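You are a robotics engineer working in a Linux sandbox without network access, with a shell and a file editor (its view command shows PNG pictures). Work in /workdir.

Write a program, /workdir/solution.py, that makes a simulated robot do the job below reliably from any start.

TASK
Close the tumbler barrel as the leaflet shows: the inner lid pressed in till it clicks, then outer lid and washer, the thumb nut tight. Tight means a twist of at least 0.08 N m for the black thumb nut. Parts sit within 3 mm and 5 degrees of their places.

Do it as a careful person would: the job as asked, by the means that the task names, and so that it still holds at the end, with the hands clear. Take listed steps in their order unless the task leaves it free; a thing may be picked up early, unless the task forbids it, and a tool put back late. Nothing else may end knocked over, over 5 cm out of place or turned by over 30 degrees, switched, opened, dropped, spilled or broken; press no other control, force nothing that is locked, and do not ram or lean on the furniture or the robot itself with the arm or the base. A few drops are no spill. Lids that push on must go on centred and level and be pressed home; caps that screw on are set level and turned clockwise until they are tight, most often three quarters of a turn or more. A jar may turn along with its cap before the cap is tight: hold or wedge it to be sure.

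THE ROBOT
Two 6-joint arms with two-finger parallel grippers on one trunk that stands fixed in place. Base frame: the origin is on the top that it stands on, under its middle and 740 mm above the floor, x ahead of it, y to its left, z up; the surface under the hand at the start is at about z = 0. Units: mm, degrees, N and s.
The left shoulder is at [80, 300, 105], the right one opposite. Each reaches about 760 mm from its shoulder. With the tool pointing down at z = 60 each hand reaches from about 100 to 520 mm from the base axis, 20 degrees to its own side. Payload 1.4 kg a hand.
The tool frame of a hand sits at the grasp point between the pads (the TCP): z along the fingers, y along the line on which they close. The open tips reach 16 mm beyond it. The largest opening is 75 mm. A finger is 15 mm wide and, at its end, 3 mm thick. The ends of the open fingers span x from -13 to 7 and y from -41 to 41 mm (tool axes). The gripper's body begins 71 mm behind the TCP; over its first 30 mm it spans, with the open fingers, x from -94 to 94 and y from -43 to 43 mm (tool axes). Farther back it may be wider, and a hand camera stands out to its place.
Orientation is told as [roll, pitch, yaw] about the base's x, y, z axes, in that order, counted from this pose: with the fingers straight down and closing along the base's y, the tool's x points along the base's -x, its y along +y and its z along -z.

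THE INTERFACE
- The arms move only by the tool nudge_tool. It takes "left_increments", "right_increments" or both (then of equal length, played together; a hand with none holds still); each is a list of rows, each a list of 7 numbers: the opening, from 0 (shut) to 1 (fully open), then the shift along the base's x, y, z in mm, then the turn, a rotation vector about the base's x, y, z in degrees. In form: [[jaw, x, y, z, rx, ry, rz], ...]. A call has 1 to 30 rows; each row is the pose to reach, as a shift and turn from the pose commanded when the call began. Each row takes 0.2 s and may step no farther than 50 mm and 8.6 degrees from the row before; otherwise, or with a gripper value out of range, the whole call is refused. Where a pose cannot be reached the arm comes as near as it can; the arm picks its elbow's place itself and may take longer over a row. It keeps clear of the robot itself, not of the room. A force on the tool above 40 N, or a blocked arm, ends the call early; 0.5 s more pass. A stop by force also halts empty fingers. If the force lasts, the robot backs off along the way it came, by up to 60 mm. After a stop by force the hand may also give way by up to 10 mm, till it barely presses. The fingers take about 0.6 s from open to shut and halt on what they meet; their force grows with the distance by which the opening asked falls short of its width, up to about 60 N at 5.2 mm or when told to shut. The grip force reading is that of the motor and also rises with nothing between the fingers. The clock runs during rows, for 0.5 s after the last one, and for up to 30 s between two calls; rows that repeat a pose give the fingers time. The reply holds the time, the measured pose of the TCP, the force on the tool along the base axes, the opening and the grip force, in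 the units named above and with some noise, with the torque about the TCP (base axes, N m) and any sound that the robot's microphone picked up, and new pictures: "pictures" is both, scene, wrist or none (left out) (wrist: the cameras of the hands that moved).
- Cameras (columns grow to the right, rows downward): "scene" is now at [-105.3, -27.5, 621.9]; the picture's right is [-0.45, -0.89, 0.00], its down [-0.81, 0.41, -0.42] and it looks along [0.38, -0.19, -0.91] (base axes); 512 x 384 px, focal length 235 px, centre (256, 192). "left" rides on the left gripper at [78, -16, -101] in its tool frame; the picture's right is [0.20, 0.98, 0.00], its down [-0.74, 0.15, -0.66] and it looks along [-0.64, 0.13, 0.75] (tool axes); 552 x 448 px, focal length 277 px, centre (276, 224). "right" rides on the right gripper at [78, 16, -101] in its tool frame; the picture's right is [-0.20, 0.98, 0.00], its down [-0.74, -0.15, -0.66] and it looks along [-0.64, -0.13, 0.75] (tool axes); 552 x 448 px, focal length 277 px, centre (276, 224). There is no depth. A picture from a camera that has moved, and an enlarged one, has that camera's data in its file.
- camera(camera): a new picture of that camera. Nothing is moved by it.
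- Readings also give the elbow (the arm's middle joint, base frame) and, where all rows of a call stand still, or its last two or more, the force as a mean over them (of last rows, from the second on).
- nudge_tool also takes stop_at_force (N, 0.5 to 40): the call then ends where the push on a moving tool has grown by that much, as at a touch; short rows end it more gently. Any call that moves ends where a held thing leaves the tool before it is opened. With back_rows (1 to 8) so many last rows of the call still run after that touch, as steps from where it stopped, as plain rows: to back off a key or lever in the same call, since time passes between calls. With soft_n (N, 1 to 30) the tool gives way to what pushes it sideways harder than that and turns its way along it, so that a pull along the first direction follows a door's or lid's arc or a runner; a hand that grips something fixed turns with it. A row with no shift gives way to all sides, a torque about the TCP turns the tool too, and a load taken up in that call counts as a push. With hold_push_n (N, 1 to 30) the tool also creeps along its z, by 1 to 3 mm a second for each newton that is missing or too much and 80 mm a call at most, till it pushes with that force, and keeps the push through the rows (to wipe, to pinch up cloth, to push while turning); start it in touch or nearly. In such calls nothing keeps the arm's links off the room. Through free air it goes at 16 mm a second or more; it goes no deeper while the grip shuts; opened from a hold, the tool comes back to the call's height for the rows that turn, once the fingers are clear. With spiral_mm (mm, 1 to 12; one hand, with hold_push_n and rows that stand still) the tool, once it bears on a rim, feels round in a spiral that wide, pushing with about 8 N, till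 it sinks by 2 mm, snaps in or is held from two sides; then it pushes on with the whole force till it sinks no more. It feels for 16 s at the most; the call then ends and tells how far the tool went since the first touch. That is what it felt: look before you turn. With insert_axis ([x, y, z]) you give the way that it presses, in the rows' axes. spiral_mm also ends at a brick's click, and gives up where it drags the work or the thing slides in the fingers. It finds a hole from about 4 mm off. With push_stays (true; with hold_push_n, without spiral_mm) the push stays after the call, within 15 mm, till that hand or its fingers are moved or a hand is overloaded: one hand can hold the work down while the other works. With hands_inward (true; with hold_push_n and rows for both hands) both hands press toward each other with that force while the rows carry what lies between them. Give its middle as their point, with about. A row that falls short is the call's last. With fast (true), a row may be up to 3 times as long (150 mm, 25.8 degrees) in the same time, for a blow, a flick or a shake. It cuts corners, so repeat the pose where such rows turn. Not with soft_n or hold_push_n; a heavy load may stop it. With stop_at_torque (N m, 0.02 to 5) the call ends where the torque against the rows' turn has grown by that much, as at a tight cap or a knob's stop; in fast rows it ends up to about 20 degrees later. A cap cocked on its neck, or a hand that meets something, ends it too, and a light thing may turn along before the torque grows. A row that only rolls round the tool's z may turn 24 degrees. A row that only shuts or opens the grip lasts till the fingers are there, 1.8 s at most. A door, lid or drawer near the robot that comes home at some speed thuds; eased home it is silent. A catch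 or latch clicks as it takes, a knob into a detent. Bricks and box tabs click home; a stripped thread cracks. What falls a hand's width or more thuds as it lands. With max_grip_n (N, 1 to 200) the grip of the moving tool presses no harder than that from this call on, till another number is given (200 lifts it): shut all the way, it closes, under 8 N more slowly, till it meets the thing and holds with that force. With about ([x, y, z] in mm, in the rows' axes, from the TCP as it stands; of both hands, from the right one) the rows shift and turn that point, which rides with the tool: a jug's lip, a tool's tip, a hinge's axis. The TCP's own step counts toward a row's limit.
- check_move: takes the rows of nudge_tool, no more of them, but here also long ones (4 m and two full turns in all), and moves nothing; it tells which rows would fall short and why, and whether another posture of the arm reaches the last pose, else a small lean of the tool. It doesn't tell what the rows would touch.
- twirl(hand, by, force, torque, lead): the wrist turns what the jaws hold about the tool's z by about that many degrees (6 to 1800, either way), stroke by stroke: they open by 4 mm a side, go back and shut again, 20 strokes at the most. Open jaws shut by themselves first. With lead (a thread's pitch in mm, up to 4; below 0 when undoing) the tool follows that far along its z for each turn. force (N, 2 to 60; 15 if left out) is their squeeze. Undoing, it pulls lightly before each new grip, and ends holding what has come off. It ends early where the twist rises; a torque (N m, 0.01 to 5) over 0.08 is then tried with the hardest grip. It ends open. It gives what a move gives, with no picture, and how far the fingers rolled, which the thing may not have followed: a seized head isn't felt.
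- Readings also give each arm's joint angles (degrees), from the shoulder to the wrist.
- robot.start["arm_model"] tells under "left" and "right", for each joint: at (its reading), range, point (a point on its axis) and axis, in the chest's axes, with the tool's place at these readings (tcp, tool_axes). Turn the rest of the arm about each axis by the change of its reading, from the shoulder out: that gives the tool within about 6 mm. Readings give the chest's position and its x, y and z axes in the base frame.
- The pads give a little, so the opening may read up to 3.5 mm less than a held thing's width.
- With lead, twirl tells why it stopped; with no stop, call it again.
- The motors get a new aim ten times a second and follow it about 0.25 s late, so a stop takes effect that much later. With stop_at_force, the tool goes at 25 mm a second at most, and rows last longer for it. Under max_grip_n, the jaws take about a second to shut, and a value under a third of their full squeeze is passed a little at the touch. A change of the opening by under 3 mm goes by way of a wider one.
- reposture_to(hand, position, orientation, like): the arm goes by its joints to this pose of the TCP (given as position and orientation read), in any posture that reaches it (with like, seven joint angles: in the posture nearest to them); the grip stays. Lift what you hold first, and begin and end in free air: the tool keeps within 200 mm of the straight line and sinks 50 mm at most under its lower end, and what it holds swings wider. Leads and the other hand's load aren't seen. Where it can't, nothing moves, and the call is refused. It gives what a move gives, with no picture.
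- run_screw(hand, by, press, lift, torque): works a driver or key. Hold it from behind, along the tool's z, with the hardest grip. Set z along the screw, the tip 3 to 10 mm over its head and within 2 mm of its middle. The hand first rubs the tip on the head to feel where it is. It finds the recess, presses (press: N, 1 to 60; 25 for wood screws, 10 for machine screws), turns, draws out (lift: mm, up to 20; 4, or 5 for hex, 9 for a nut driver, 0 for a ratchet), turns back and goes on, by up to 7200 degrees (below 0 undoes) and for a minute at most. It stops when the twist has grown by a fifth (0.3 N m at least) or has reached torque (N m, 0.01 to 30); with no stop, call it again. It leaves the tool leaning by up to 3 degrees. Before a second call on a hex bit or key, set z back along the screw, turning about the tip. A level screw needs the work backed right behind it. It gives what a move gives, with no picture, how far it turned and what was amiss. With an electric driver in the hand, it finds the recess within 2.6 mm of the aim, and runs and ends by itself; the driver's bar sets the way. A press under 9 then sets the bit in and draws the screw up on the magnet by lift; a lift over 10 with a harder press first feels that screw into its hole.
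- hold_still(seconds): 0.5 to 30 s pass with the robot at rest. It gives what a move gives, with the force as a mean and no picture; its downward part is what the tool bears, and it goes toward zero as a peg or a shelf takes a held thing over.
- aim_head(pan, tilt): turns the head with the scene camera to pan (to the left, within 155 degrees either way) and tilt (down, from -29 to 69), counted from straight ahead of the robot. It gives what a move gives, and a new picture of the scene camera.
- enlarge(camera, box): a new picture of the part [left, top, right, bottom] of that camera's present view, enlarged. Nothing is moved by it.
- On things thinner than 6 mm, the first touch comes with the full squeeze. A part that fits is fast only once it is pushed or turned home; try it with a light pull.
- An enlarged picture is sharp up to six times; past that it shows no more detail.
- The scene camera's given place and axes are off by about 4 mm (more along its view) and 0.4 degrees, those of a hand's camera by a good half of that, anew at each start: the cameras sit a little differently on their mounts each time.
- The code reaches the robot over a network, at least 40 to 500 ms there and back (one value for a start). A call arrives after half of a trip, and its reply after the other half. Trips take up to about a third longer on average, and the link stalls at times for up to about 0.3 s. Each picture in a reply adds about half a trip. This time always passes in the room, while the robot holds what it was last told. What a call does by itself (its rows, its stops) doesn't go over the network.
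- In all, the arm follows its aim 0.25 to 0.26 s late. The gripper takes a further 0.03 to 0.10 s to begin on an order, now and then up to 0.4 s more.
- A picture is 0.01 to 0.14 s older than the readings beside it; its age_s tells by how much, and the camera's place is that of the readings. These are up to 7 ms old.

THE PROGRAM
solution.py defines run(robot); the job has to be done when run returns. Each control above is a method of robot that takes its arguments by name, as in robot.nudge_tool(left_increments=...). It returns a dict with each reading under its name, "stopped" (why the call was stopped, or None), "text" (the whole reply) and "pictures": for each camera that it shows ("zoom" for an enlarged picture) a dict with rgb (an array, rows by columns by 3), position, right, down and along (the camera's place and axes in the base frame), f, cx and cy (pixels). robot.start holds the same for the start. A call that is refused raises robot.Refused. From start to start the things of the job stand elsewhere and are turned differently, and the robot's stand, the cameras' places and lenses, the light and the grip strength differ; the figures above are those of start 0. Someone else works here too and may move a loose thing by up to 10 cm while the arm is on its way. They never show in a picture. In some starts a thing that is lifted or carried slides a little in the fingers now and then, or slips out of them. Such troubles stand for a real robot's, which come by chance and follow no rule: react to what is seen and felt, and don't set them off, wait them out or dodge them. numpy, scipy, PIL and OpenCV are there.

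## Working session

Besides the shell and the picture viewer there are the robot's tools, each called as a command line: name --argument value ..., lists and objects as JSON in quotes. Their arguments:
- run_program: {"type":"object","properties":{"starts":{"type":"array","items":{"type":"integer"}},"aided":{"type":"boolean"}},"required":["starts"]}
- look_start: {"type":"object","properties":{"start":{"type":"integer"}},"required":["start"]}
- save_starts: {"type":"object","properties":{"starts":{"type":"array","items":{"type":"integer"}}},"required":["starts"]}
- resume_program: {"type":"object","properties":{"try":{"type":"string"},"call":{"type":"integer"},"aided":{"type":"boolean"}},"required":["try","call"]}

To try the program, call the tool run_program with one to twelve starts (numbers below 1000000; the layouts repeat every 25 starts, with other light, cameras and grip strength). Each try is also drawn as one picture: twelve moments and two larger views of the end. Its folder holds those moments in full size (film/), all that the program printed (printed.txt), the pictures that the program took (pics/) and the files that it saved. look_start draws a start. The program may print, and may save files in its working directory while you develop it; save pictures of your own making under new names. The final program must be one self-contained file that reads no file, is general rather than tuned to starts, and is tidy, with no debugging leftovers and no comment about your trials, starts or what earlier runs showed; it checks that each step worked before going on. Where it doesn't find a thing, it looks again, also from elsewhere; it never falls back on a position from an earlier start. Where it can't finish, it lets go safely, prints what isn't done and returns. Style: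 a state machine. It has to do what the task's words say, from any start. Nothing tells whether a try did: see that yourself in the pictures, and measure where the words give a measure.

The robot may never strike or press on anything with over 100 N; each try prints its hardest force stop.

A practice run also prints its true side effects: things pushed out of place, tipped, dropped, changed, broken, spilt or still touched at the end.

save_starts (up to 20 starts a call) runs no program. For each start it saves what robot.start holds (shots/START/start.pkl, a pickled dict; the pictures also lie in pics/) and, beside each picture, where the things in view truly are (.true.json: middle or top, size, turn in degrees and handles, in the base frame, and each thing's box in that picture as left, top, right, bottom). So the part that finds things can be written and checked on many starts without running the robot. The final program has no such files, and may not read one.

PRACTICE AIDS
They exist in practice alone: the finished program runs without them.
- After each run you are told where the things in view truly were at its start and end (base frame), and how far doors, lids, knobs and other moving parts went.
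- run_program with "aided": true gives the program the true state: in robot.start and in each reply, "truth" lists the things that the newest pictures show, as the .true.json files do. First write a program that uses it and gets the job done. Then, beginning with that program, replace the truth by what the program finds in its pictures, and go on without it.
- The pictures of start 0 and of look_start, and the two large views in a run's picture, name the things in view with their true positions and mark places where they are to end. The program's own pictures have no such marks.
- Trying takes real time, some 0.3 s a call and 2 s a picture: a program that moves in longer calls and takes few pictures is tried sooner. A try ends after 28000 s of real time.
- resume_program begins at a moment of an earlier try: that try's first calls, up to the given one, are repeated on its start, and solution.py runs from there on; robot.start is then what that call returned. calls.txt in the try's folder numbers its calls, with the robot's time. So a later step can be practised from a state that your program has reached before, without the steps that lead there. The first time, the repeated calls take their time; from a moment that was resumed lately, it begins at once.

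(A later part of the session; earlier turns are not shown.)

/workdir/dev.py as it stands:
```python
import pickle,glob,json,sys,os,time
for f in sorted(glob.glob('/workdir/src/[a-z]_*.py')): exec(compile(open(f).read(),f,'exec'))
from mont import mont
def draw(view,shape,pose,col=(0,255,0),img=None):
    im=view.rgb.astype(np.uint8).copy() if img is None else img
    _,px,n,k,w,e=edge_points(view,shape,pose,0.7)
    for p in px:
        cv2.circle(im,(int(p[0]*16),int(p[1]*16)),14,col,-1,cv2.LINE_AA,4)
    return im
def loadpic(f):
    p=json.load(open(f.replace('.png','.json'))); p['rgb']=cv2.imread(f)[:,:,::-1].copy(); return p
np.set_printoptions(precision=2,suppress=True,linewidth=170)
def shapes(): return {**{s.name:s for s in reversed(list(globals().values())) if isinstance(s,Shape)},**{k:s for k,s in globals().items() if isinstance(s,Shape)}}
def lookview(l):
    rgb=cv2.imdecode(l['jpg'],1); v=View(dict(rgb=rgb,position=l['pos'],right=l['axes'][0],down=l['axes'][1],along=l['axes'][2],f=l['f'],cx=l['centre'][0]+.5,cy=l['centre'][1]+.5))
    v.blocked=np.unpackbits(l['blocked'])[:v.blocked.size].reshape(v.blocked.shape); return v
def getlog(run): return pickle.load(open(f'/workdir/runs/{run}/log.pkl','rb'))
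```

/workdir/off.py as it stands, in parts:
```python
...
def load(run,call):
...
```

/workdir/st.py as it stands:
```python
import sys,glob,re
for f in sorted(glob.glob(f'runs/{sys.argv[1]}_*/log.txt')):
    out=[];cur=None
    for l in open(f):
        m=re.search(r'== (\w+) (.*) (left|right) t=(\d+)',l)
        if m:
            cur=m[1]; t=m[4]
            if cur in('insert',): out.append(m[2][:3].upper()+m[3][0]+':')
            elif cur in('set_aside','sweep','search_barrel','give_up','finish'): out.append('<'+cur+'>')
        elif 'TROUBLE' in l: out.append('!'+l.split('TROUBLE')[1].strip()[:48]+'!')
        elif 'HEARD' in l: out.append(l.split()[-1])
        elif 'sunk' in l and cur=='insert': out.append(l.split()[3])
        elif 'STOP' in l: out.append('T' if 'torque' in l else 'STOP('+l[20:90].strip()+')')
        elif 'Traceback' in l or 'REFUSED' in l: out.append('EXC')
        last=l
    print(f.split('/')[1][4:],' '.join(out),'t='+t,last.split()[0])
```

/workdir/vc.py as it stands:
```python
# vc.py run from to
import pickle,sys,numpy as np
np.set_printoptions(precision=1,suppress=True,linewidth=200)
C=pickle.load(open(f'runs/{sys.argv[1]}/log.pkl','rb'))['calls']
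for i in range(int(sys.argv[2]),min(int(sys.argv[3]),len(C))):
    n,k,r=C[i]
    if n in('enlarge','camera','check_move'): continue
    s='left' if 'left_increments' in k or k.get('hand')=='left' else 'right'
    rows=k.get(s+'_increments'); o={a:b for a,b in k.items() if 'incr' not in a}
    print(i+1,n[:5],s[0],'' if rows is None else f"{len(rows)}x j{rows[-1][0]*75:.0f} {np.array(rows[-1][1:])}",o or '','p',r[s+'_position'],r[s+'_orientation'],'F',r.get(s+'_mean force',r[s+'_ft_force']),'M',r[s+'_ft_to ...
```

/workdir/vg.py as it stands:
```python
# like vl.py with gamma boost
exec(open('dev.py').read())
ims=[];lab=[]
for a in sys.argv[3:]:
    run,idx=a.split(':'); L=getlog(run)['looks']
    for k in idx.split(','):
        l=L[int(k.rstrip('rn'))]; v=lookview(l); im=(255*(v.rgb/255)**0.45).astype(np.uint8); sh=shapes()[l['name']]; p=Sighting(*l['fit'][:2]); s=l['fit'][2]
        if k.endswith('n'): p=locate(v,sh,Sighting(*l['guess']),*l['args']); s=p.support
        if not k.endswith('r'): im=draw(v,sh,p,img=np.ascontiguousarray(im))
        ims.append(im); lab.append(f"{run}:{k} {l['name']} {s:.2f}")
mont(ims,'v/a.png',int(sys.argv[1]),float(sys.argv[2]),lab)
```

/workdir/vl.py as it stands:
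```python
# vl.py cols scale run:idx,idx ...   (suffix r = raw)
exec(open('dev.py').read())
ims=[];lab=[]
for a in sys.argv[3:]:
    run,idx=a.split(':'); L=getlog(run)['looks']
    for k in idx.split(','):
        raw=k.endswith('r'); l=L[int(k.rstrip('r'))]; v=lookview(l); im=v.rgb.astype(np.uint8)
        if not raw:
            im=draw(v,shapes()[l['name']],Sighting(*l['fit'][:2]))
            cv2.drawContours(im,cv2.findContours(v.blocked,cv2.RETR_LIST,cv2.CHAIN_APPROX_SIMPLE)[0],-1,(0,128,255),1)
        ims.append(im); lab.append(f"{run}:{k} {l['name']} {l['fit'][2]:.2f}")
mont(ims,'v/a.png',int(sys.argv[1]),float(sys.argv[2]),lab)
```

```bash
cd /workdir; python3 st.py 015 | cut -c1-330; grep -h PROBE runs/015_start55/log.txt | cut -d' ' -f3- | paste - - - - ; grep -h SITS runs/015_*/log.txt | cut -d' ' -f3- | sort | paste - - 
```

```text
start40 INNr: 1.0 snap !the outer lid is not where it was! STOP(row 4 (right hand): the held thing left the tool; the commanded pose) !the right arm was stopped: stopped in row 4 (rig! <search_barrel> OUTr: 6.0 WASr: 3.0 THUr: 4.8 T T <finish> t=622 [375]
34 32.7 -0.04 26.0 n -4.0 i 82.0 b 106.0	35 33.0 -0.14 26.0 n -4.0 i 82.0 b 106.0	36 33.7 -0.14 26.0 n -3.0 i 82.0 b 106.0	37 35.0 -0.16 26.0 n -2.0 i 82.0 b 107.0
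38 35.8 -0.21 26.0 n -1.0 i 82.0 b 107.0	39 36.7 -0.16 26.0 n 0.0 i 82.0 b 107.0	40 37.7 -0.17 26.0 n 1.0 i 82.0 b 107.0	41 38.9 -0.18 26.0 n 2.0 i 82.0 b 107.0
42 39.8 -0.15 26.0 n 3.0 i 82.0 b 107.0	43 40.7 -0.19 26.0 n 4.0 i 82.0 b 107.0	48 45.9 -0.16 26.0 n 9.0 i 82.0 b 107.0	53 51.2 -0.13 26.0 n 14.0 i 82.0 b 107.0
58 56.3 -0.06 26.0 n 20.0 i 82.0 b 107.0	63 61.7 -0.07 26.0 n 25.0 i 82.0 b 107.0	68 66.7 -0.03 26.0 n 30.0 i 83.0 b 107.0	73 71.8 -0.07 26.0 n 36.0 i 83.0 b 107.0
68 68.1 0.05 26.0 n 32.0 i 83.0 b 107.0	63 63.1 0.08 26.0 n 27.0 i 82.0 b 107.0	58 58.0 0.04 26.0 n 22.0 i 82.0 b 107.0	53 52.9 0.05 26.0 n 17.0 i 82.0 b 107.0
51 51.5 0.08 26.0 n 16.0 i 82.0 b 107.0	50 50.2 0.14 26.0 n 15.0 i 82.0 b 107.0	48 48.6 0.11 26.0 n 13.0 i 82.0 b 107.0	47 47.3 0.12 26.0 n 12.0 i 82.0 b 107.0
45 45.8 0.15 26.0 n 10.0 i 82.0 b 107.0	44 44.3 0.13 26.0 n 8.0 i 82.0 b 107.0	42 42.9 0.13 26.0 n 7.0 i 82.0 b 107.0	41 41.6 0.14 26.0 n 6.0 i 82.0 b 107.0
39 40.2 0.1 26.0 n 4.0 i 82.0 b 107.0	38 38.8 0.18 26.0 n 3.0 i 82.0 b 106.0	36 37.2 0.13 26.0 n 1.0 i 82.0 b 106.0	35 35.7 0.14 26.0 n 0.0 i 82.0 b 106.0
33 34.7 0.18 26.0 n -1.0 i 81.0 b 106.0	32 32.4 0.06 26.0 n -3.0 i 81.0 b 106.0	30 31.0 0.17 26.0 n -4.0 i 81.0 b 106.0	29 29.9 0.22 26.0 n -5.0 i 81.0 b 106.0
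27 28.7 0.23 26.0 n -6.0 i 80.0 b 105.0	26 27.3 0.24 26.0 n -7.0 i 79.0 b 105.0	24 26.0 0.27 26.0 n -8.0 i 77.0 b 105.0	23 24.7 0.26 26.0 n -10.0 i 76.0 b 105.0
21 22.9 0.26 26.0 n -12.0 i 74.0 b 105.0	20 21.6 0.27 26.0 n -13.0 i 73.0 b 104.0	18 19.6 0.23 26.0 n -15.0 i 71.0 b 104.0	17 18.4 0.26 26.0 n -16.0 i 70.0 b 104.0
inner lid True [ 0.04  0.01 -0.34] tilt 0.5 sup 0.72	inner lid True [ 0.05  0.04 -0.17] tilt 0.2 sup 0.71
inner lid True [ 0.16  0.05 -0.  ] tilt 0.3 sup 0.81	inner lid True [ 0.49 -0.19 -0.09] tilt 0.2 sup 0.75
inner lid True [-0.    0.08 -0.2 ] tilt 0.2 sup 0.68	inner lid True [-0.01  0.19 -0.39] tilt 0.3 sup 0.70
inner lid True [-0.04 -0.03  0.08] tilt 0.3 sup 0.77	inner lid True [-0.07 -0.06 -0.02] tilt 0.5 sup 0.78
inner lid True [-0.08  0.01  0.48] tilt 0.3 sup 0.81	inner lid True [-0.09 -0.02  0.29] tilt 0.5 sup 0.69
inner lid True [-0.24  0.04  0.43] tilt 0.8 sup 0.72	inner lid True [-0.33  0.05  0.71] tilt 1.0 sup 0.77
outer lid False [ 3.16 -3.36  8.61] tilt 5.2 sup 0.29	outer lid True [-0.01  0.03 -0.05] tilt 0.1 sup 0.82
outer lid True [-0.04  0.11  0.03] tilt 0.4 sup 0.77	outer lid True [-0.08 -0.07  0.33] tilt 0.3 sup 0.74
outer lid True [-0.11 -0.16  0.2 ] tilt 0.0 sup 0.74	outer lid True [-0.17  0.05  0.06] tilt 0.7 sup 0.71
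thumb nut True [-0.03  0.5   0.71] tilt 0.4 sup 0.70	thumb nut True [-0.13  0.51  0.3 ] tilt 2.4 sup 0.71
thumb nut True [-0.27  0.47  0.03] tilt 1.1 sup 0.63	thumb nut True [-0.42  0.04 -0.38] tilt 1.3 sup 0.68
thumb nut True [0.02 0.95 0.25] tilt 0.7 sup 0.70	washer True [ 0.13  0.18 -0.03] tilt 0.3 sup 0.65
washer True [ 0.21 -0.23 -0.2 ] tilt 0.3 sup 0.66	washer True [ 0.4  -0.06 -0.42] tilt 0.3 sup 0.73
washer True [-0.02  0.18 -0.77] tilt 2.0 sup 0.65	washer True [-0.02 -0.29  0.57] tilt 0.5 sup 0.66Traceback (most recent call last):
  File "/workdir/st.py", line 16, in <module>
    print(f.split('/')[1][4:],' '.join(out),'t='+t,last.split()[0])
                                                   ~~~~~~~~~~~~^^^
IndexError: list index out of range
```

View /workdir/runs/015_start54/film.png

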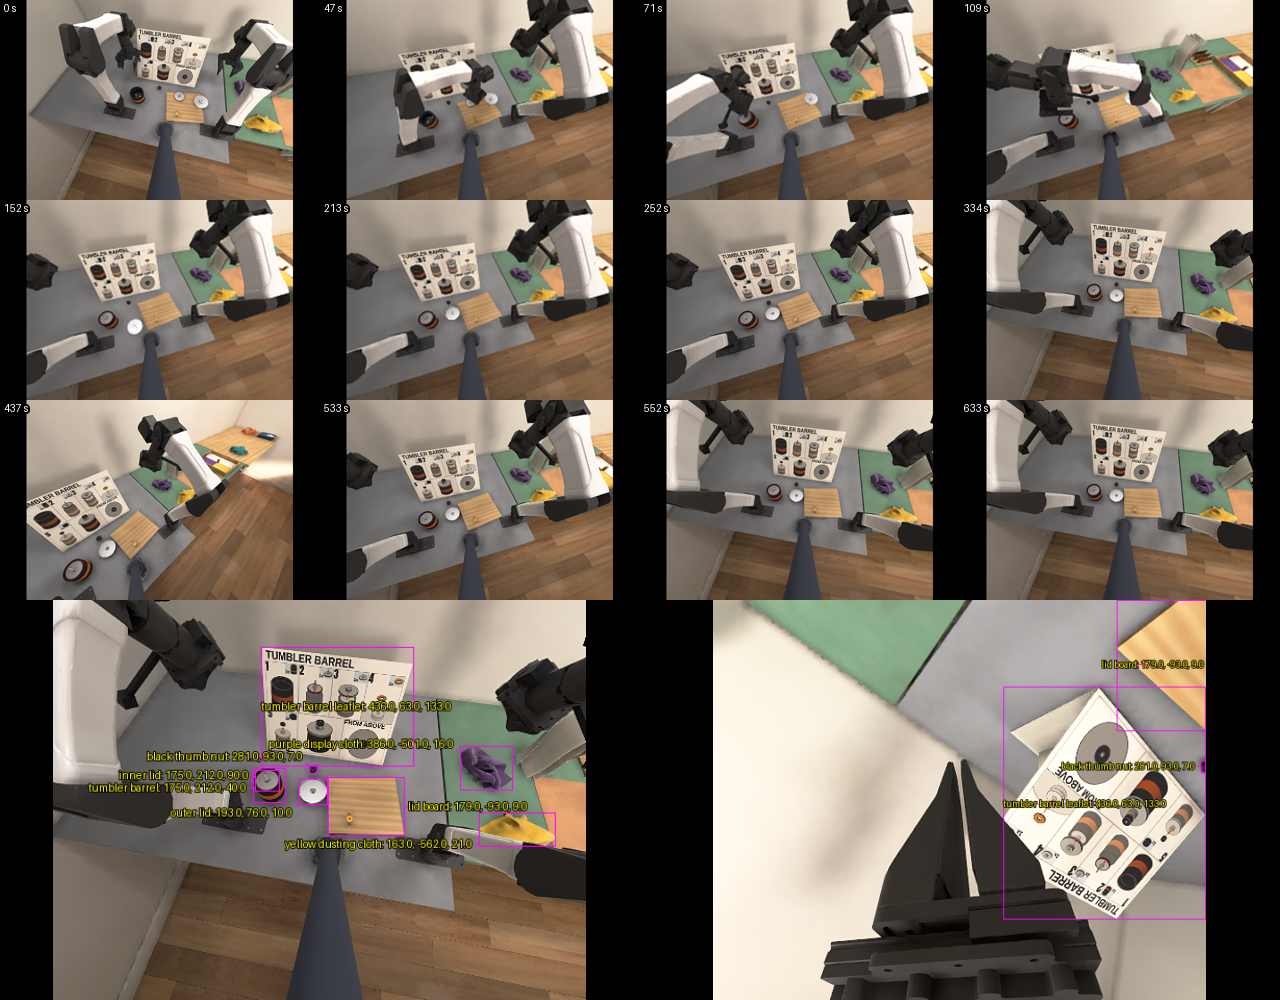

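```bash
cd /workdir; sed -i 's/last=l$/last=l if l.strip() else last/' st.py; sed -n '/== choose outer/,$p' runs/015_start54/log.txt | grep -v "== recover\|^tilt" | cut -c1-170 | head -60
```

```text
[61] == choose outer lid left t=90
[67]  look 13 OUTER foot [ 0.23  4.25 71.54] off [0.87 4.38 2.25] tilt 2.3 sup 0.67 seen 1.00 at [ 231.18 -189.79    8.  ]
[69]  look 14 OUTER foot [21.83 -1.99 51.69] off [-0.03 -2.78 -1.64] tilt 0.5 sup 0.75 seen 1.00 at [ 234.01 -190.84   10.33]
[71]  look 15 WITH_INNER foot [ 20.89  15.07 223.37] off [-0.39 -0.75 -5.59] tilt 0.9 sup 0.93 seen 0.98 at [176.14 218.95   5.51]
[71] tilt 0 aside [110.  85.   0.] err [ 0.03  1.12 -0.23 -0.3  -2.35 -1.7  -1.46 -0.1   3.29 -3.2 ]
[71] == choose outer lid right t=109
[71] tilt 0 aside [110.  85.   0.] err [ 0.03  1.12 -0.23 -0.3  -2.35 -1.7  -1.46 -0.1   3.29 -3.2 ]
[71] == pick outer lid right t=109
[74]  look 16 OUTER foot [-0.69 -1.   64.26] off [0.58 0.26 1.43] tilt 1.2 sup 0.77 seen 0.95 at [ 234.02 -188.79    8.61]
[76]  look 17 OUTER foot [ 2.91 -0.82 39.88] off [ 0.67  0.58 -0.1 ] tilt 0.3 sup 0.77 seen 0.91 at [ 232.94 -187.58    8.12]
[84] lowered, left 0.1 tcp [ 232.89 -186.95   32.  ] roll -0 F [ 0.4 -0.9 -0.4] M [ 0.01  0.04 -0.02] w 47.9
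[88]  look 18 OUTER foot [-0.19 -0.07 24.16] off [ 0.44  0.17 -0.9 ] tilt 0.1 sup 0.70 seen 0.84 at [ 233.88 -187.47   42.38]
[88] == carry outer lid right t=128
[88] == set_aside outer lid right t=128
[90]  look 19 OUTER foot [-0.38 -0.18 28.46] off [-0.19 -0.11  4.3 ] tilt 0.7 sup 0.73 seen 0.85 at [112.48  87.43  33.57]
[97] lowered, left 8.4 tcp [109.5   85.85  28.83] roll -14 F [0.5 3.8 2.2] M [-0.16 -0.06  0.01] w 26.2
[101] == choose outer lid right t=145
[103] tilt 0 aside None err [-0.34  0.34  0.04  0.48  2.67  0.13 -1.24  0.52 12.3  -3.18]
[103] == pick outer lid left t=96
[106]  look 20 OUTER foot [-6.04 -3.54 67.4 ] off [-4.88 -1.81 -0.53] tilt 1.0 sup 0.80 seen 0.97 at [108.93  80.39   0.53]
[108]  look 21 OUTER foot [ 0.45 -1.78 41.47] off [-0.68  0.16  1.12] tilt 0.9 sup 0.84 seen 0.91 at [109.07  79.87  -0.21]
[116] lowered, left -1.2 tcp [108.71  80.26  24.37] roll 0 F [-0.8 -1.3 -0.3] M [0.   0.   0.02] w 48.4
[120]  look 22 OUTER foot [-0.5  -0.06 24.07] off [-0.61 -0.34  0.28] tilt 0.8 sup 0.78 seen 0.84 at [109.41  78.38  35.34]
[120] == carry outer lid left t=171
[121] STOP stopped in row 9 (left hand): the held thing left the tool; the commanded pose is now the measured one
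[121] TROUBLE the left arm was stopped on its way: stopped in row 9 (left hand): the held thing left the tool; the commanded pose is now the measured one
[122] == search_barrel outer lid left t=182
[125]  look 23 WITH_OUTER foot [  0.1   -3.54 152.82] off [-3.88 -0.2  10.42] tilt 1.0 sup 0.42 seen 1.00 at [175.68 218.29 -10.2 ]
[126]  look 24 WITH_INNER foot [  1.79  -2.97 142.73] off [ 2.04  1.18 -8.91] tilt 0.8 sup 0.94 seen 1.00 at [176.3  220.07  -0.13]
[127]  look 25 OUTER foot [ -5.12   5.01 109.29] off [-6.07 -0.83 41.23] tilt 14.7 sup 0.37 seen 0.92 at [175.11 212.45  34.08]
[128]  look 26 OUTER foot [ 12.45 -18.1   25.19] off [ 11.72 -28.02 -11.13] tilt 17.4 sup 0.23 seen 0.79 at [161.06 247.47 114.65]
[129]  look 27 OUTER foot [-22.8   14.69 128.81] off [-23.69   7.82  68.68] tilt 3.2 sup 0.56 seen 1.00 at [173.05 191.09  16.  ]
[129] == survey outer lid left t=187
[137]  look 28 OUTER foot [211.12  91.27 -18.64] off [ 19.86   7.76 -29.82] tilt 56.4 sup 0.62 seen 1.00 at [211.12  91.27 -18.64]
[137] {'thumb nut': [283.0, 102.0, 0.0], 'washer': [117.0, -46.0, 17.0], 'barrel': [176.0, 220.0, 1.0], 'outer lid': [188.0, 83.0, 31.0]} [179.2 -86.3  99.1]
[137] == choose outer lid left t=198
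[137] tilt -12 aside [135.  85.   0.] err [ 0.07  0.44  0.33  0.12 -1.8  -1.2  -1.2   0.07  6.49 -2.59]
[137] == pick outer lid right t=152
[140]  look 29 OUTER foot [-17.91  -8.58  94.1 ] off [-2.87 -7.2  26.53] tilt 16.1 sup 0.25 seen 0.98 at [204.6   85.33   9.32]
[140] TROUBLE the outer lid is not where it was
[140] == survey outer lid right t=219
[148]  look 30 OUTER foot [211.09  91.27 -18.59] off [ 19.39   7.52 -28.83] tilt 56.3 sup 0.61 seen 1.00 at [211.09  91.27 -18.59]
[148] {'thumb nut': [283.0, 102.0, 0.0], 'washer': [117.0, -46.0, 17.0], 'barrel': [176.0, 220.0, 1.0], 'outer lid': [188.0, 83.0, 31.0]} [179.2 -86.3  99.1]
[148] == choose outer lid right t=226
[148] tilt -12 aside [135.  85.   0.] err [ 0.07  0.44  0.33  0.12 -1.8  -1.2  -1.2   0.07  6.49 -2.59]
[148] == pick outer lid right t=226
[151]  look 31 OUTER foot [-22.36  -9.56  97.76] off [-5.43 -8.03 30.62] tilt 15.1 sup 0.27 seen 0.96 at [209.05  85.2    7.18]
[151] TROUBLE the outer lid is not where it was
[151] == survey outer lid right t=244
[159]  look 32 OUTER foot [211.07  91.28 -18.55] off [ 19.62   7.67 -29.3 ] tilt 56.4 sup 0.62 seen 1.00 at [211.07  91.28 -18.55]
[160]  look 33 OUTER foot [193.51 237.78   6.31] off [21.91 23.38  2.75] tilt 7.5 sup 0.44 seen 1.00 at [193.51 237.78   6.31]
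[161]  look 34 OUTER foot [ 144.95 -372.67  -58.35] off [ 38.97 -40.31 -62.76] tilt 31.9 sup 0.58 seen 0.24 at [ 144.95 -372.67  -58.35]
[167]  look 35 OUTER foot [210.57  93.75 -21.88] off [  9.12   3.27 -15.62] tilt 1.5 sup 0.72 seen 1.00 at [210.57  93.75 -21.88]
[167] {'thumb nut': [283.0, 102.0, 0.0], 'washer': [117.0, -46.0, 17.0], 'barrel': [176.0, 220.0, 1.0], 'outer lid': [199.0, 89.0, 0.0]} [179.2 -86.3  99.1]
[167] == choose outer lid right t=251
[167] tilt 0 aside None err [-0.4   0.36 -0.05  0.59  2.94  0.28 -1.16  0.06 12.24 -3.49]
[167] == pick outer lid left t=198
[170]  look 36 OUTER foot [-3.17 -9.16 70.12] off [-6.94 -6.77  5.12] tilt 4.0 sup 0.53 seen 0.97 at [197.    79.21  -5.12]
[170] TROUBLE the outer lid is not where it was
[170] == survey outer lid left t=276
```

```bash
cd /workdir; python3 vg.py 4 0.6 015_start54:28,28r,36,36r,18,19 015_start47:$(grep -A40 "held thing left" runs/015_start47/log.txt | grep "look.*OUTER" | sed -n '4p;5p' | awk '{printf "%s%s", s, $3; s=","}'); sed -n '/== choose outer/,$p' runs/015_start47/log.txt | grep -v "== recover\|^tilt" | cut -c1-150 | head -42
```

```text
[64] == choose outer lid right t=91
[64] tilt 28 aside [110. -90.   0.] err [ 0.69 -0.19  0.95  2.41 -1.97 -1.   -1.24 -5.69 -0.42  0.39]
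[64] == pick outer lid right t=91
[67]  look 16 OUTER foot [22.51 -2.82 63.79] off [-2.45 -1.54  0.81] tilt 0.5 sup 0.79 seen 1.00 at [ 596.58 -117.75   10.22]
[70]  look 17 OUTER foot [14.59  0.72 37.67] off [-0.76  1.1   0.5 ] tilt 0.2 sup 0.79 seen 0.97 at [ 596.11 -115.7     9.98]
[78] lowered, left -0.0 tcp [ 590.47 -117.89   35.25] roll 0 F [-5.2 -0.9  0.9] M [-0.05  0.   -0.03] w 47.9
[81]  look 18 OUTER foot [ 7.11  0.11 25.21] off [-0.25 -0.17  0.2 ] tilt 1.1 sup 0.85 seen 0.89 at [ 594.71 -117.54   44.09]
[81] == carry outer lid right t=112
[81] == set_aside outer lid right t=112
[83]  look 19 OUTER foot [15.16  0.47 16.02] off [ 8.05  0.37 -9.19] tilt 3.7 sup 0.22 seen 0.88 at [ 108.68 -101.97   37.19]
[84]  look 20 OUTER foot [15.58 -0.89 15.13] off [  8.47  -1.   -10.08] tilt 5.0 sup 0.26 seen 0.88 at [ 109.84 -103.04   37.78]
[84] TROUBLE the outer lid is not in the hand as it should be
[84] == survey outer lid right t=117
[91]  look 21 NUT foot [ 521.17 -548.67    3.84] off [ 1.79  3.19 -1.02] tilt 15.5 sup 0.53 seen 0.56 at [ 521.17 -548.67    3.84]
[92]  look 22 NUT foot [126.35 319.69   6.36] off [ 0.2  -0.28  1.45] tilt 3.5 sup 0.42 seen 0.66 at [126.35 319.69   6.36]
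[93]  look 23 NUT foot [ 130.76 -318.65    5.34] off [ 1.94 -1.12  1.22] tilt 19.6 sup 0.48 seen 0.51 at [ 130.76 -318.65    5.34]
[94]  look 24 WASHER foot [ 411.71 -198.46   28.9 ] off [-5.84  1.61  8.24] tilt 10.8 sup 0.68 seen 1.00 at [ 411.71 -198.46   28.9 ]
[94] {'thumb nut': [548.0, -264.0, 8.0], 'washer': [422.0, -202.0, 17.0], 'barrel': [175.0, -204.0, 0.0]} [ 475.6 -154.1   -6.3]
[94] == carry outer lid right t=123
[95] STOP stopped in row 9 (right hand): the held thing left the tool; the commanded pose is now the measured one
[95] TROUBLE the right arm was stopped on its way: stopped in row 9 (right hand): the held thing left the tool; the commanded pose is now the measured
[96] == search_barrel outer lid right t=138
[99]  look 25 WITH_OUTER foot [-14.79  16.5  150.73] off [-2.11 -1.8   9.85] tilt 2.6 sup 0.45 seen 0.97 at [ 175.39 -200.68   -9.61]
[100]  look 26 WITH_INNER foot [-13.48  17.42 140.62] off [  1.36   0.15 -10.33] tilt 2.5 sup 0.79 seen 0.97 at [ 175.07 -202.49    0.46]
[101]  look 27 OUTER foot [-22.46  17.12 101.82] off [-7.11 -0.57 34.95] tilt 16.4 sup 0.44 seen 0.97 at [ 172.01 -195.06   39.47]
[102]  look 28 OUTER foot [-1.27 43.53 27.67] off [14.86 26.05 -7.22] tilt 38.9 sup 0.25 seen 0.59 at [ 155.92 -226.6   112.9 ]
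[103]  look 29 OUTER foot [-14.3   16.52  96.37] off [ 1.25 -1.12 37.5 ] tilt 34.9 sup 0.46 seen 0.99 at [ 175.71 -202.5    44.72]
[103] == survey outer lid right t=143
[111]  look 30 OUTER foot [ 360.36 -170.69  -24.18] off [ 11.17  -2.84 -11.66] tilt 12.6 sup 0.54 seen 1.00 at [ 360.36 -170.69  -24.18]
[112]  look 31 OUTER foot [ 194.86 -217.82    8.43] off [ 26.7  -17.37   3.83] tilt 9.1 sup 0.50 seen 1.00 at [ 194.86 -217.82    8.43]
[113]  look 32 OUTER foot [ 94.98 313.54   9.44] off [ -3.03 -17.44   5.78] tilt 19.6 sup 0.73 seen 0.21 at [ 94.98 313.54   9.44]
[114]  look 33 NUT foot [ 552.69 -580.33   -3.4 ] off [ 8.97 -4.91 -8.26] tilt 10.3 sup 0.57 seen 0.53 at [ 552.69 -580.33   -3.4 ]
[115]  look 34 WASHER foot [ 411.34 -198.34   29.41] off [-5.61  1.63  8.14] tilt 9.1 sup 0.69 seen 1.00 at [ 411.34 -198.34   29.41]
[121]  look 35 OUTER foot [ 358.23 -169.8   -24.27] off [ 16.28  -3.87 -25.35] tilt 8.0 sup 0.56 seen 1.00 at [ 358.23 -169.8   -24.27]
[121] {'thumb nut': [544.0, -572.0, 5.0], 'washer': [422.0, -202.0, 17.0], 'barrel': [174.0, -203.0, 0.0], 'outer lid': [336.0, -164.0, 8.0]} [ 475.6 
[121] == choose outer lid right t=153
[121] tilt 0 aside None err [ 0.73 -0.18  0.89  2.44 -2.   -1.39 -1.22 -5.67 -0.3   0.36]
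[121] == pick outer lid right t=153
[124]  look 36 OUTER foot [-9.39 -1.32 75.85] off [-8.83 -3.08 10.69] tilt 6.3 sup 0.53 seen 0.97 at [ 345.23 -162.51   -2.3 ]
[124] TROUBLE the outer lid is not where it was
[124] == survey outer lid right t=181
[132]  look 37 OUTER foot [ 350.86 -168.45  -14.18] off [-0.75 -0.18 -1.06] tilt 3.5 sup 0.54 seen 1.00 at [ 350.86 -168.45  -14.18]
```

View /workdir/v/a.png

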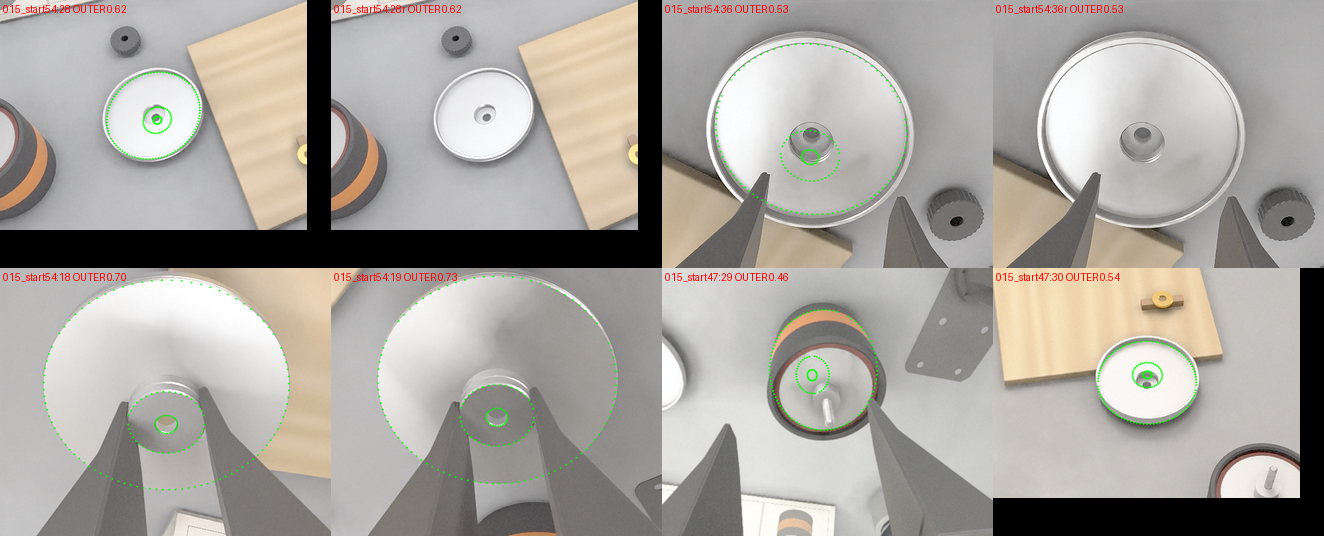

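```bash
cd /workdir; python3 vc.py 015_start54 116 122 | cut -c1-230; python3 vc.py 015_start54 86 91 | cut -c1-230;echo; python3 vc.py 015_start47 78 96 | cut -c1-230; echo; grep -B8 -A12 "held thing left" runs/015_start40/log.txt | cut -c1-150 | head -24; python3 - <<'EOF'
import pickle
for r in (54,47,40):
    L=pickle.load(open(f'/workdir/runs/015_start{r}/log.pkl','rb'))
    for i,c in enumerate(L['calls']):
        if 'left the tool' in (c[2].get('stopped') or ''):
            print(i+1,c[2]['t'],c[2].get('heard'),[(t['centre'],t['tilt']) for t in c[2]['truth'] if t['name']=='outer lid'])
EOF
```

```text
117 nudge l 1x j0 [0. 0. 0. 0. 0. 0.] {'max_grip_n': 40} p [101.1, 70.8, 27.8] [-2.8, -0.9, -78.0] F [-0.2, 0.12, 0.16] M [0.01, -0.01, 0.0] w 26.3 36.6 
118 nudge l 4x j0 [-0.   0.2 35.   0.   0.  -0. ]  p [100.9, 71.6, 57.5] [-2.8, -0.5, -78.0] F [0.2, -0.2, -1.8] M [-0.05, -0.03, -0.03] w 26.3 37.1 
119 nudge l 2x j0 [ 0.1 -0.5  4.2 -0.3 -0.1  0. ]  p [101.2, 69.4, 63.2] [-2.7, -1.2, -78.0] F [0.2, -1.4, -0.8] M [-0.06, 0.02, -0.02] w 26.3 36.7 
121 nudge l 9x j0 [57.3 61.7 86.2 -4.   1.7 58. ]  p [158.9, 134.6, 151.4] [-6.2, -3.1, -20.1] F [0.5, -1.1, 0.1] M [-0.02, -0.02, -0.02] w 0.0 0.0 stopped in row 9 (left hand): the held thing left the tool; 
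122 nudge l 1x j20 [0. 0. 0. 0. 0. 0.]  p [158.9, 134.6, 151.5] [-6.2, -3.0, -20.0] F [-0.16, -0.07, 0.17] M [0.05, 0.03, 0.0] w 20.0 0.0 
87 nudge r 2x j0 [-1.2 -0.   3.2 -0.   0.  -0.1]  p [232.3, -192.7, 68.1] [1.1, -0.2, 31.2] F [0.2, 0.1, -0.9] M [0.02, -0.01, 0.04] w 26.3 36.2 
89 nudge r 12x j0 [-127.5  270.    -5.6    0.7    0.5   35.9]  p [107.0, 79.4, 65.4] [1.9, -0.9, 67.1] F [-0.9, -4.1, -1.3] M [0.03, -0.02, 0.02] w 26.2 35.5 
91 nudge r 3x j0 [ -2.2  -1.7 -23.6  -1.    0.4   0. ]  p [103.4, 76.6, 44.0] [1.6, 0.1, 67.2] F [1.9, 8.2, 2.1] M [-0.04, -0.01, 0.0] w 26.2 35.8 

79 nudge r 1x j0 [0. 0. 0. 0. 0. 0.] {'max_grip_n': 40} p [599.0, -115.8, 43.6] [0.8, -32.2, 19.2] F [0.76, 0.21, 0.64] M [-0.02, -0.06, -0.03] w 26.3 34.3 
80 nudge r 4x j0 [-0.5 -0.2 35.  -0.   0.  -0. ]  p [597.0, -116.9, 77.6] [0.8, -31.9, 19.2] F [-2.6, -0.4, -1.3] M [-0.05, -0.04, 0.01] w 26.1 34.9 
82 nudge r 21x j0 [-494.9   37.3   -7.8    0.6   -0.7   59.7]  p [103.9, -80.2, 67.6] [0.8, -32.2, 78.5] F [2.1, 4.0, 2.1] M [-0.01, 0.04, 0.01] w 25.6 30.6 
85 nudge r 17x j0 [ 161.4 -253.5  238.1  -19.9  -20.1  -35.7]  p [262.5, -331.6, 304.2] [-27.5, -21.6, 55.9] F [0.8, 1.9, -2.5] M [0.04, -0.04, -0.02] w 25.6 30.9 
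86 aim_h r  {'pan': -15, 'tilt': 60} p [262.6, -331.5, 304.2] [-27.5, -21.6, 55.9] F [0.5, 1.3, -2.1] M [0.04, -0.01, -0.01] w 25.6 31.0 
95 nudge r 11x j0 [ -79.3  212.9 -147.9   32.7   16.8  -50.7]  p [222.8, -170.1, 199.4] [3.9, -24.1, 6.9] F [0.8, 4.4, 3.9] M [-0.11, 0.05, -0.14] w 0.0 11.0 stopped in row 9 (right hand): the held thing left the tool;
96 nudge r 1x j20 [0. 0. 0. 0. 0. 0.]  p [222.4, -169.9, 199.4] [3.8, -24.0, 7.1] F [-0.68, -1.02, -1.96] M [0.0, 0.0, -0.01] w 20.0 0.0 

[67] == survey outer lid right t=98
[74] {'thumb nut': [386.0, -458.0, 0.0], 'washer': [225.0, -265.0, 17.0], 'barrel': [91.0, -133.0, 1.0], 'outer lid': [289.0, -276.0, 9.0]} [ 298.4  -
[74] == choose outer lid right t=103
[74] tilt 0 aside None err [ 0.13 -0.54  0.52 -1.62  0.21 -0.97 -1.17  0.76 -4.92  0.16]
[74] == pick outer lid right t=103
[77]  look 14 OUTER foot [-5.57 -2.77 65.75] off [-4.01 -2.98  0.44] tilt 0.4 sup 0.77 seen 0.94 at [ 293.54 -278.07    8.55]
[79]  look 15 OUTER foot [ 0.93 -1.66 40.14] off [-0.04 -0.53  0.21] tilt 0.2 sup 0.81 seen 0.91 at [ 291.88 -277.85    8.48]
[90] lowered, left -0.2 tcp [ 291.04 -277.81   33.47] roll 0 F [ 0.2 -0.6  0. ] M [0.01 0.01 0.02] w 48.2
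[92] STOP stopped in row 4 (right hand): the held thing left the tool; the commanded pose is now the measured one
[92] TROUBLE the right arm was stopped: stopped in row 4 (right hand): the held thing left the tool; the commanded pose is now the measured one
[92] == recover outer lid right t=134
[93] == search_barrel outer lid right t=135
[96]  look 16 WITH_OUTER foot [  1.84   5.41 152.01] off [-2.5  -1.   10.34] tilt 1.9 sup 0.39 seen 1.00 at [  89.81 -128.83   -8.84]
[97]  look 17 WITH_INNER foot [  2.29   4.8  142.41] off [ 1.04 -1.22 -9.57] tilt 2.3 sup 0.87 seen 1.00 at [  90.64 -130.25    0.64]
[98]  look 18 OUTER foot [-0.64 -0.2  75.24] off [6.13 0.69 6.12] tilt 10.0 sup 0.29 seen 0.89 at [  93.24 -135.07   67.84]
[99]  look 19 OUTER foot [ 0.21 17.76 40.03] off [10.63 21.36  2.58] tilt 19.2 sup 0.23 seen 0.88 at [  79.99 -152.14  100.95]
[100]  look 20 OUTER foot [-26.42  -4.79 116.33] off [-18.74  -3.22  55.12] tilt 7.0 sup 0.42 seen 1.00 at [  80.43 -106.12   30.8 ]
[100] == survey outer lid right t=143
[107] {'thumb nut': [386.0, -458.0, 0.0], 'washer': [225.0, -265.0, 17.0], 'barrel': [90.0, -131.0, 1.0], 'outer lid': [291.0, -273.0, 9.0]} [ 298.4  
[107] == choose outer lid right t=155
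[107] tilt 0 aside None err [ 0.08 -0.73  0.72 -1.69  0.23 -0.98 -1.12 -0.93 -3.67  0.89]
[107] == pick outer lid right t=155
121 180.7 None [([193.0, 76.0, 10.0], 180)]
95 136.9 None [([346.0, -165.0, 10.0], 179)]
92 133.9 None [([295.0, -270.0, 19.0], 0)]
```

```bash
cd /workdir; python3 vg.py 4 0.6 015_start47:18r,19r,20r 015_start45:$(grep -B3 "SITS outer" runs/015_start45/log.txt | grep look | awk '{printf "%s%sr", s, $3; s=","}'); sed -n '/== pick outer/,/fell short/p' runs/015_start45/log.txt | grep -v "== recover\|^tilt" | cut -c1-150 | head -32
```

```text
[67] == pick outer lid left t=113
[70]  look 13 OUTER foot [ 0.45  0.95 67.77] off [ 0.15 -0.05  0.02] tilt 0.7 sup 0.71 seen 0.97 at [ 186.88 -142.85    9.07]
[72]  look 14 OUTER foot [ 0.19 -0.48 39.82] off [-0.06 -0.46  0.66] tilt 0.7 sup 0.78 seen 0.91 at [ 186.96 -141.87    8.74]
[75] lowered, left -1.0 tcp [ 185.86 -141.72   33.4 ] roll -105 F [-1.  -0.3  1.7] M [0.06 0.01 0.02] w 47.9
[79]  look 15 OUTER foot [-0.57  0.29 24.81] off [-1.8   0.03  0.8 ] tilt 0.4 sup 0.76 seen 0.84 at [ 185.71 -143.54   45.21]
[79] == carry outer lid left t=133
[81]  look 16 OUTER foot [ 0.33  0.13 30.49] off [ 0.89 -0.15  5.68] tilt 0.7 sup 0.55 seen 0.85 at [144.8  170.79 117.58]
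[82]  look 17 OUTER foot [ 0.4   0.08 30.4 ] off [ 0.96 -0.21  5.59] tilt 0.7 sup 0.56 seen 0.85 at [144.73 170.83 117.68]
[83]  look 18 WITH_INNER foot [ 28.89 101.18 127.73] off [ 0.77 -1.93  0.31] tilt 0.8 sup 0.69 seen 0.92 at [192.51 236.63  -0.19]
[85]  look 19 OUTER foot [-0.06  0.05 31.34] off [-0.46 -0.03  0.94] tilt 0.6 sup 0.69 seen 0.85 at [190.23 235.55 122.57]
[85] == insert outer lid left t=145
[86]  look 20 WITH_INNER foot [ -2.3    6.87 153.53] off [ 1.22  1.49 -0.02] tilt 0.0 sup 0.43 seen 0.33 at [193.5  238.59   0.24]
[93] lowered, left -0.2 tcp [193.93 238.86 130.21] roll -2 F [-0.4 -1.6  0.3] M [0.04 0.03 0.01] w 25.8
[95] sunk, left 21.6 tcp [193.61 237.88 127.94] roll -1 F [ 0.4 -0.1  4.5] M [-0.01  0.02 -0.01] w 25.8
[96]  look 21 OUTER foot [-0.04  0.02 31.31] off [ 0.03 -0.02 -0.03] tilt 0.2 sup 0.73 seen 0.85 at [193.57 238.12  96.63]
[96] == let_go outer lid left t=158
[100] == inspect outer lid left t=164
[101]  look 22 WITH_OUTER foot [  1.9   -1.29 142.48] off [2.03 0.37 1.86] tilt 1.8 sup 0.41 seen 0.96 at [192.27 238.05  -1.61]
[102]  look 23 OUTER foot [-3.69 -2.31 58.92] off [-3.76 -1.18 -7.71] tilt 5.1 sup 0.29 seen 0.93 at [196.47 233.73  81.94]
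[102] SITS outer lid False [ 3.16 -3.36  8.61] tilt 5.2 sup 0.29
[102] TROUBLE the outer lid does not sit where it belongs
[102] == search_barrel outer lid left t=164
[105]  look 24 WITH_OUTER foot [ 10.1  -18.96 148.18] off [ 0.72 -0.92  2.07] tilt 1.0 sup 0.43 seen 0.99 at [193.51 237.63  -1.91]
[106]  look 25 WITH_INNER foot [ 10.07 -18.86 147.78] off [ 0.27 -0.1   0.98] tilt 0.1 sup 0.34 seen 1.00 at [193.58 237.59  -1.51]
[106] TROUBLE the barrel is not where it was
[106] == survey outer lid left t=171
[114]  look 26 WITH_INNER foot [197.97 237.2   -6.44] off [ 1.77  1.43 -4.45] tilt 0.2 sup 0.49 seen 1.00 at [197.97 237.2   -6.44]
[115]  look 27 WITH_INNER foot [ 133.88 -480.44    1.39] off [ 2.77 -0.37 -1.88] tilt 0.0 sup 0.12 seen 0.51 at [ 133.88 -480.44    1.39]
[116]  look 28 WITH_INNER foot [  84.01 -341.62    4.37] off [-4.66  8.22  0.05] tilt 0.0 sup 0.66 seen 0.04 at [  84.01 -341.62    4.37]
[117]  look 29 OUTER foot [235.46 269.83   4.23] off [ 0.46 -0.69  0.57] tilt 1.8 sup 0.34 seen 1.00 at [235.46 269.83   4.23]
[118]  look 30 OUTER foot [105.77 324.97   6.83] off [ -2.84 -13.83   3.15] tilt 19.9 sup 0.53 seen 0.24 at [105.77 324.97   6.83]
[119]  look 31 OUTER foot [ 110.36 -326.54    5.95] off [ 0.74 12.74  1.71] tilt 32.0 sup 0.59 seen 0.23 at [ 110.36 -326.54    5.95]
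```

View /workdir/v/a.png

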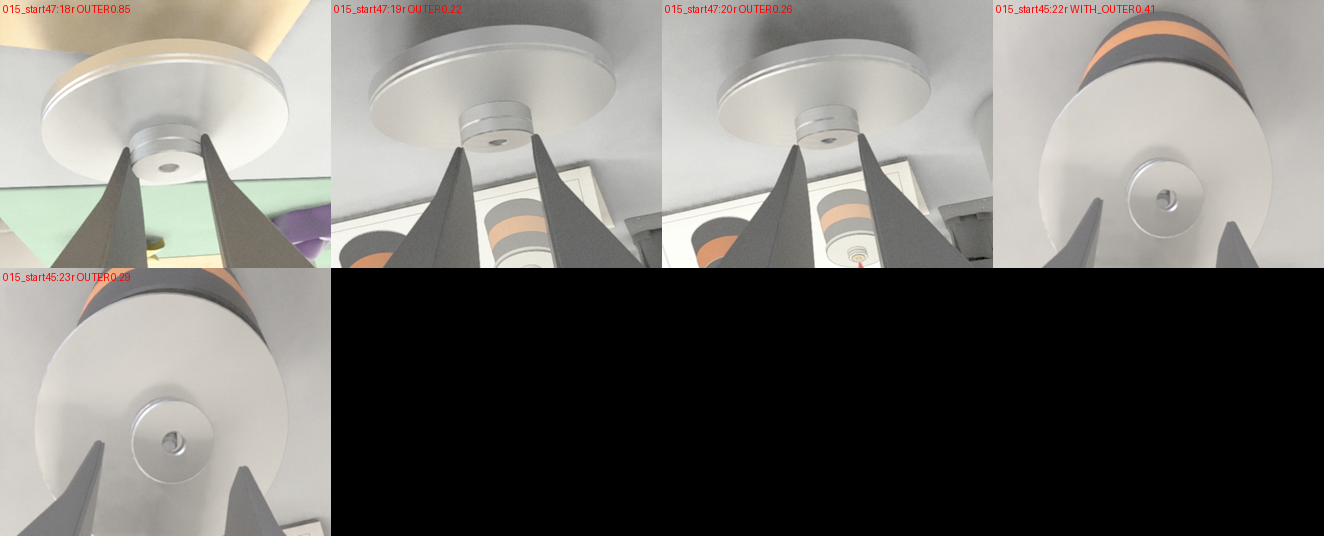

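```bash
cd /workdir; cat > sl.py <<'EOF'
import pickle,glob,sys,numpy as np
for f in sorted(glob.glob('runs/*/log.pkl')):
    if f<'runs/'+sys.argv[1]: continue
    L=pickle.load(open(f,'rb')); out=[]; last=None
    for l in L['looks']:
        if l.get('held'):
            d=np.array(l['fit'][0])-l['guess'][0]; c=L['calls']
            r=[x[2] for x in c[:l['call']] if 'left_position' in x[2]][-1]; s=l['hand'][0]
            if l['name']!=last: out.append(f"|{l['name'][:3]} g{r[s+'_gripper_force']:.0f}"); last=l['name']
            out.append(f"{d[2]:.0f}" if l['fit'][2]>.5 else '?')
    print(f.split('/')[1][:3],f.split('/')[1][9:],' '.join(out).replace('-0','0'))
EOF
python3 sl.py 013
```

```text
013 11 |INN g34 0 0 0 |OUT g36 0 -1 1 |WAS g21 -3 -1 6 |NUT g37 -1 0 0 4 0 0 0 1 0
013 20 |INN g35 1 0 0 |OUT g34 1 0 0
013 21 |INN g36 0 0 0 |OUT g35 0 1 0 0 0 |WAS g23 0 -5 -1 |NUT g36 -2 0 0 0 0
013 3 |INN g36 0 0 0 0 ? ?
013 9 |INN g36 -1 0 0 |OUT g35 0 0 0
014 11 |INN g34 -1 0 0 0 |OUT g33 0 0 0 0 |WAS g22 4 -1 0 2 |NUT g37 -2 0 0 -1
014 13 |INN g32 0 0 0 0 0 |OUT g32 0 0 0 0 |WAS g21 2 0 0 -1 |NUT g32 -2 0 0 -1
014 20 |INN g36 1 0 0 0 |OUT g37 0 0 0 0
014 21 |INN g36 2 0 0 0 0 -1 |OUT g34 1 0 -1 0 0 0 |WAS g22 2 0 1 6 |NUT g36 0 0 0 -1
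014 3 |INN g36 0 0 0 0 |OUT g39 0 0 0 0 |WAS g24 0 0 0 0 |NUT g38 0 0 0 -1
014 9 |INN g35 -1 6 0 0 |OUT g36 -1 0 0 0 |WAS g22 1 0 -1 6 |NUT g36 -1 0 0 0 0 -1
015 40 |INN g34 0 0 0 0 |OUT g37 -1 0 0 0 |WAS g22 0 0 0 0 |NUT g34 -1 0 0 -1
015 41 |INN g33 1 0 0 0 |OUT g32 -2 0 0 0
015 44 |INN g33 0 0 0 0 |OUT g33 0 0 0 0 0 0 |WAS g21 -2 0 0 -1 0 -1 |NUT g36 0 0 0 -1 0 0 0 0 0 0 0 0 0
015 45 |INN g34 1 0 0 0 |OUT g35 1 6 6 1 0
015 47 |INN g33 -1 0 0 0 |OUT g35 0 ? ?
015 48 |INN g37 0 0 0 0
015 51 |INN g32 1 0 0 0
015 54 |INN g37 0 0 0 0 |OUT g36 -1 4 0
015 55 |INN g35 0 0 0 0 |OUT g38 0 0 0 0 |WAS g22 2 0 0 1 |NUT g38 0 0 0 -1
015 56 |INN g37 -1 0 0 0 |OUT g35 0 0 0 0 |WAS g22 0 0 0 0 1 |NUT g35 -1 0 0 -1
015 60 |INN g38 0 0 0 0 |OUT g35 0 0 0 0 |WAS g21 1 -1 0 6 |NUT g36 -1 0 0 -1
```

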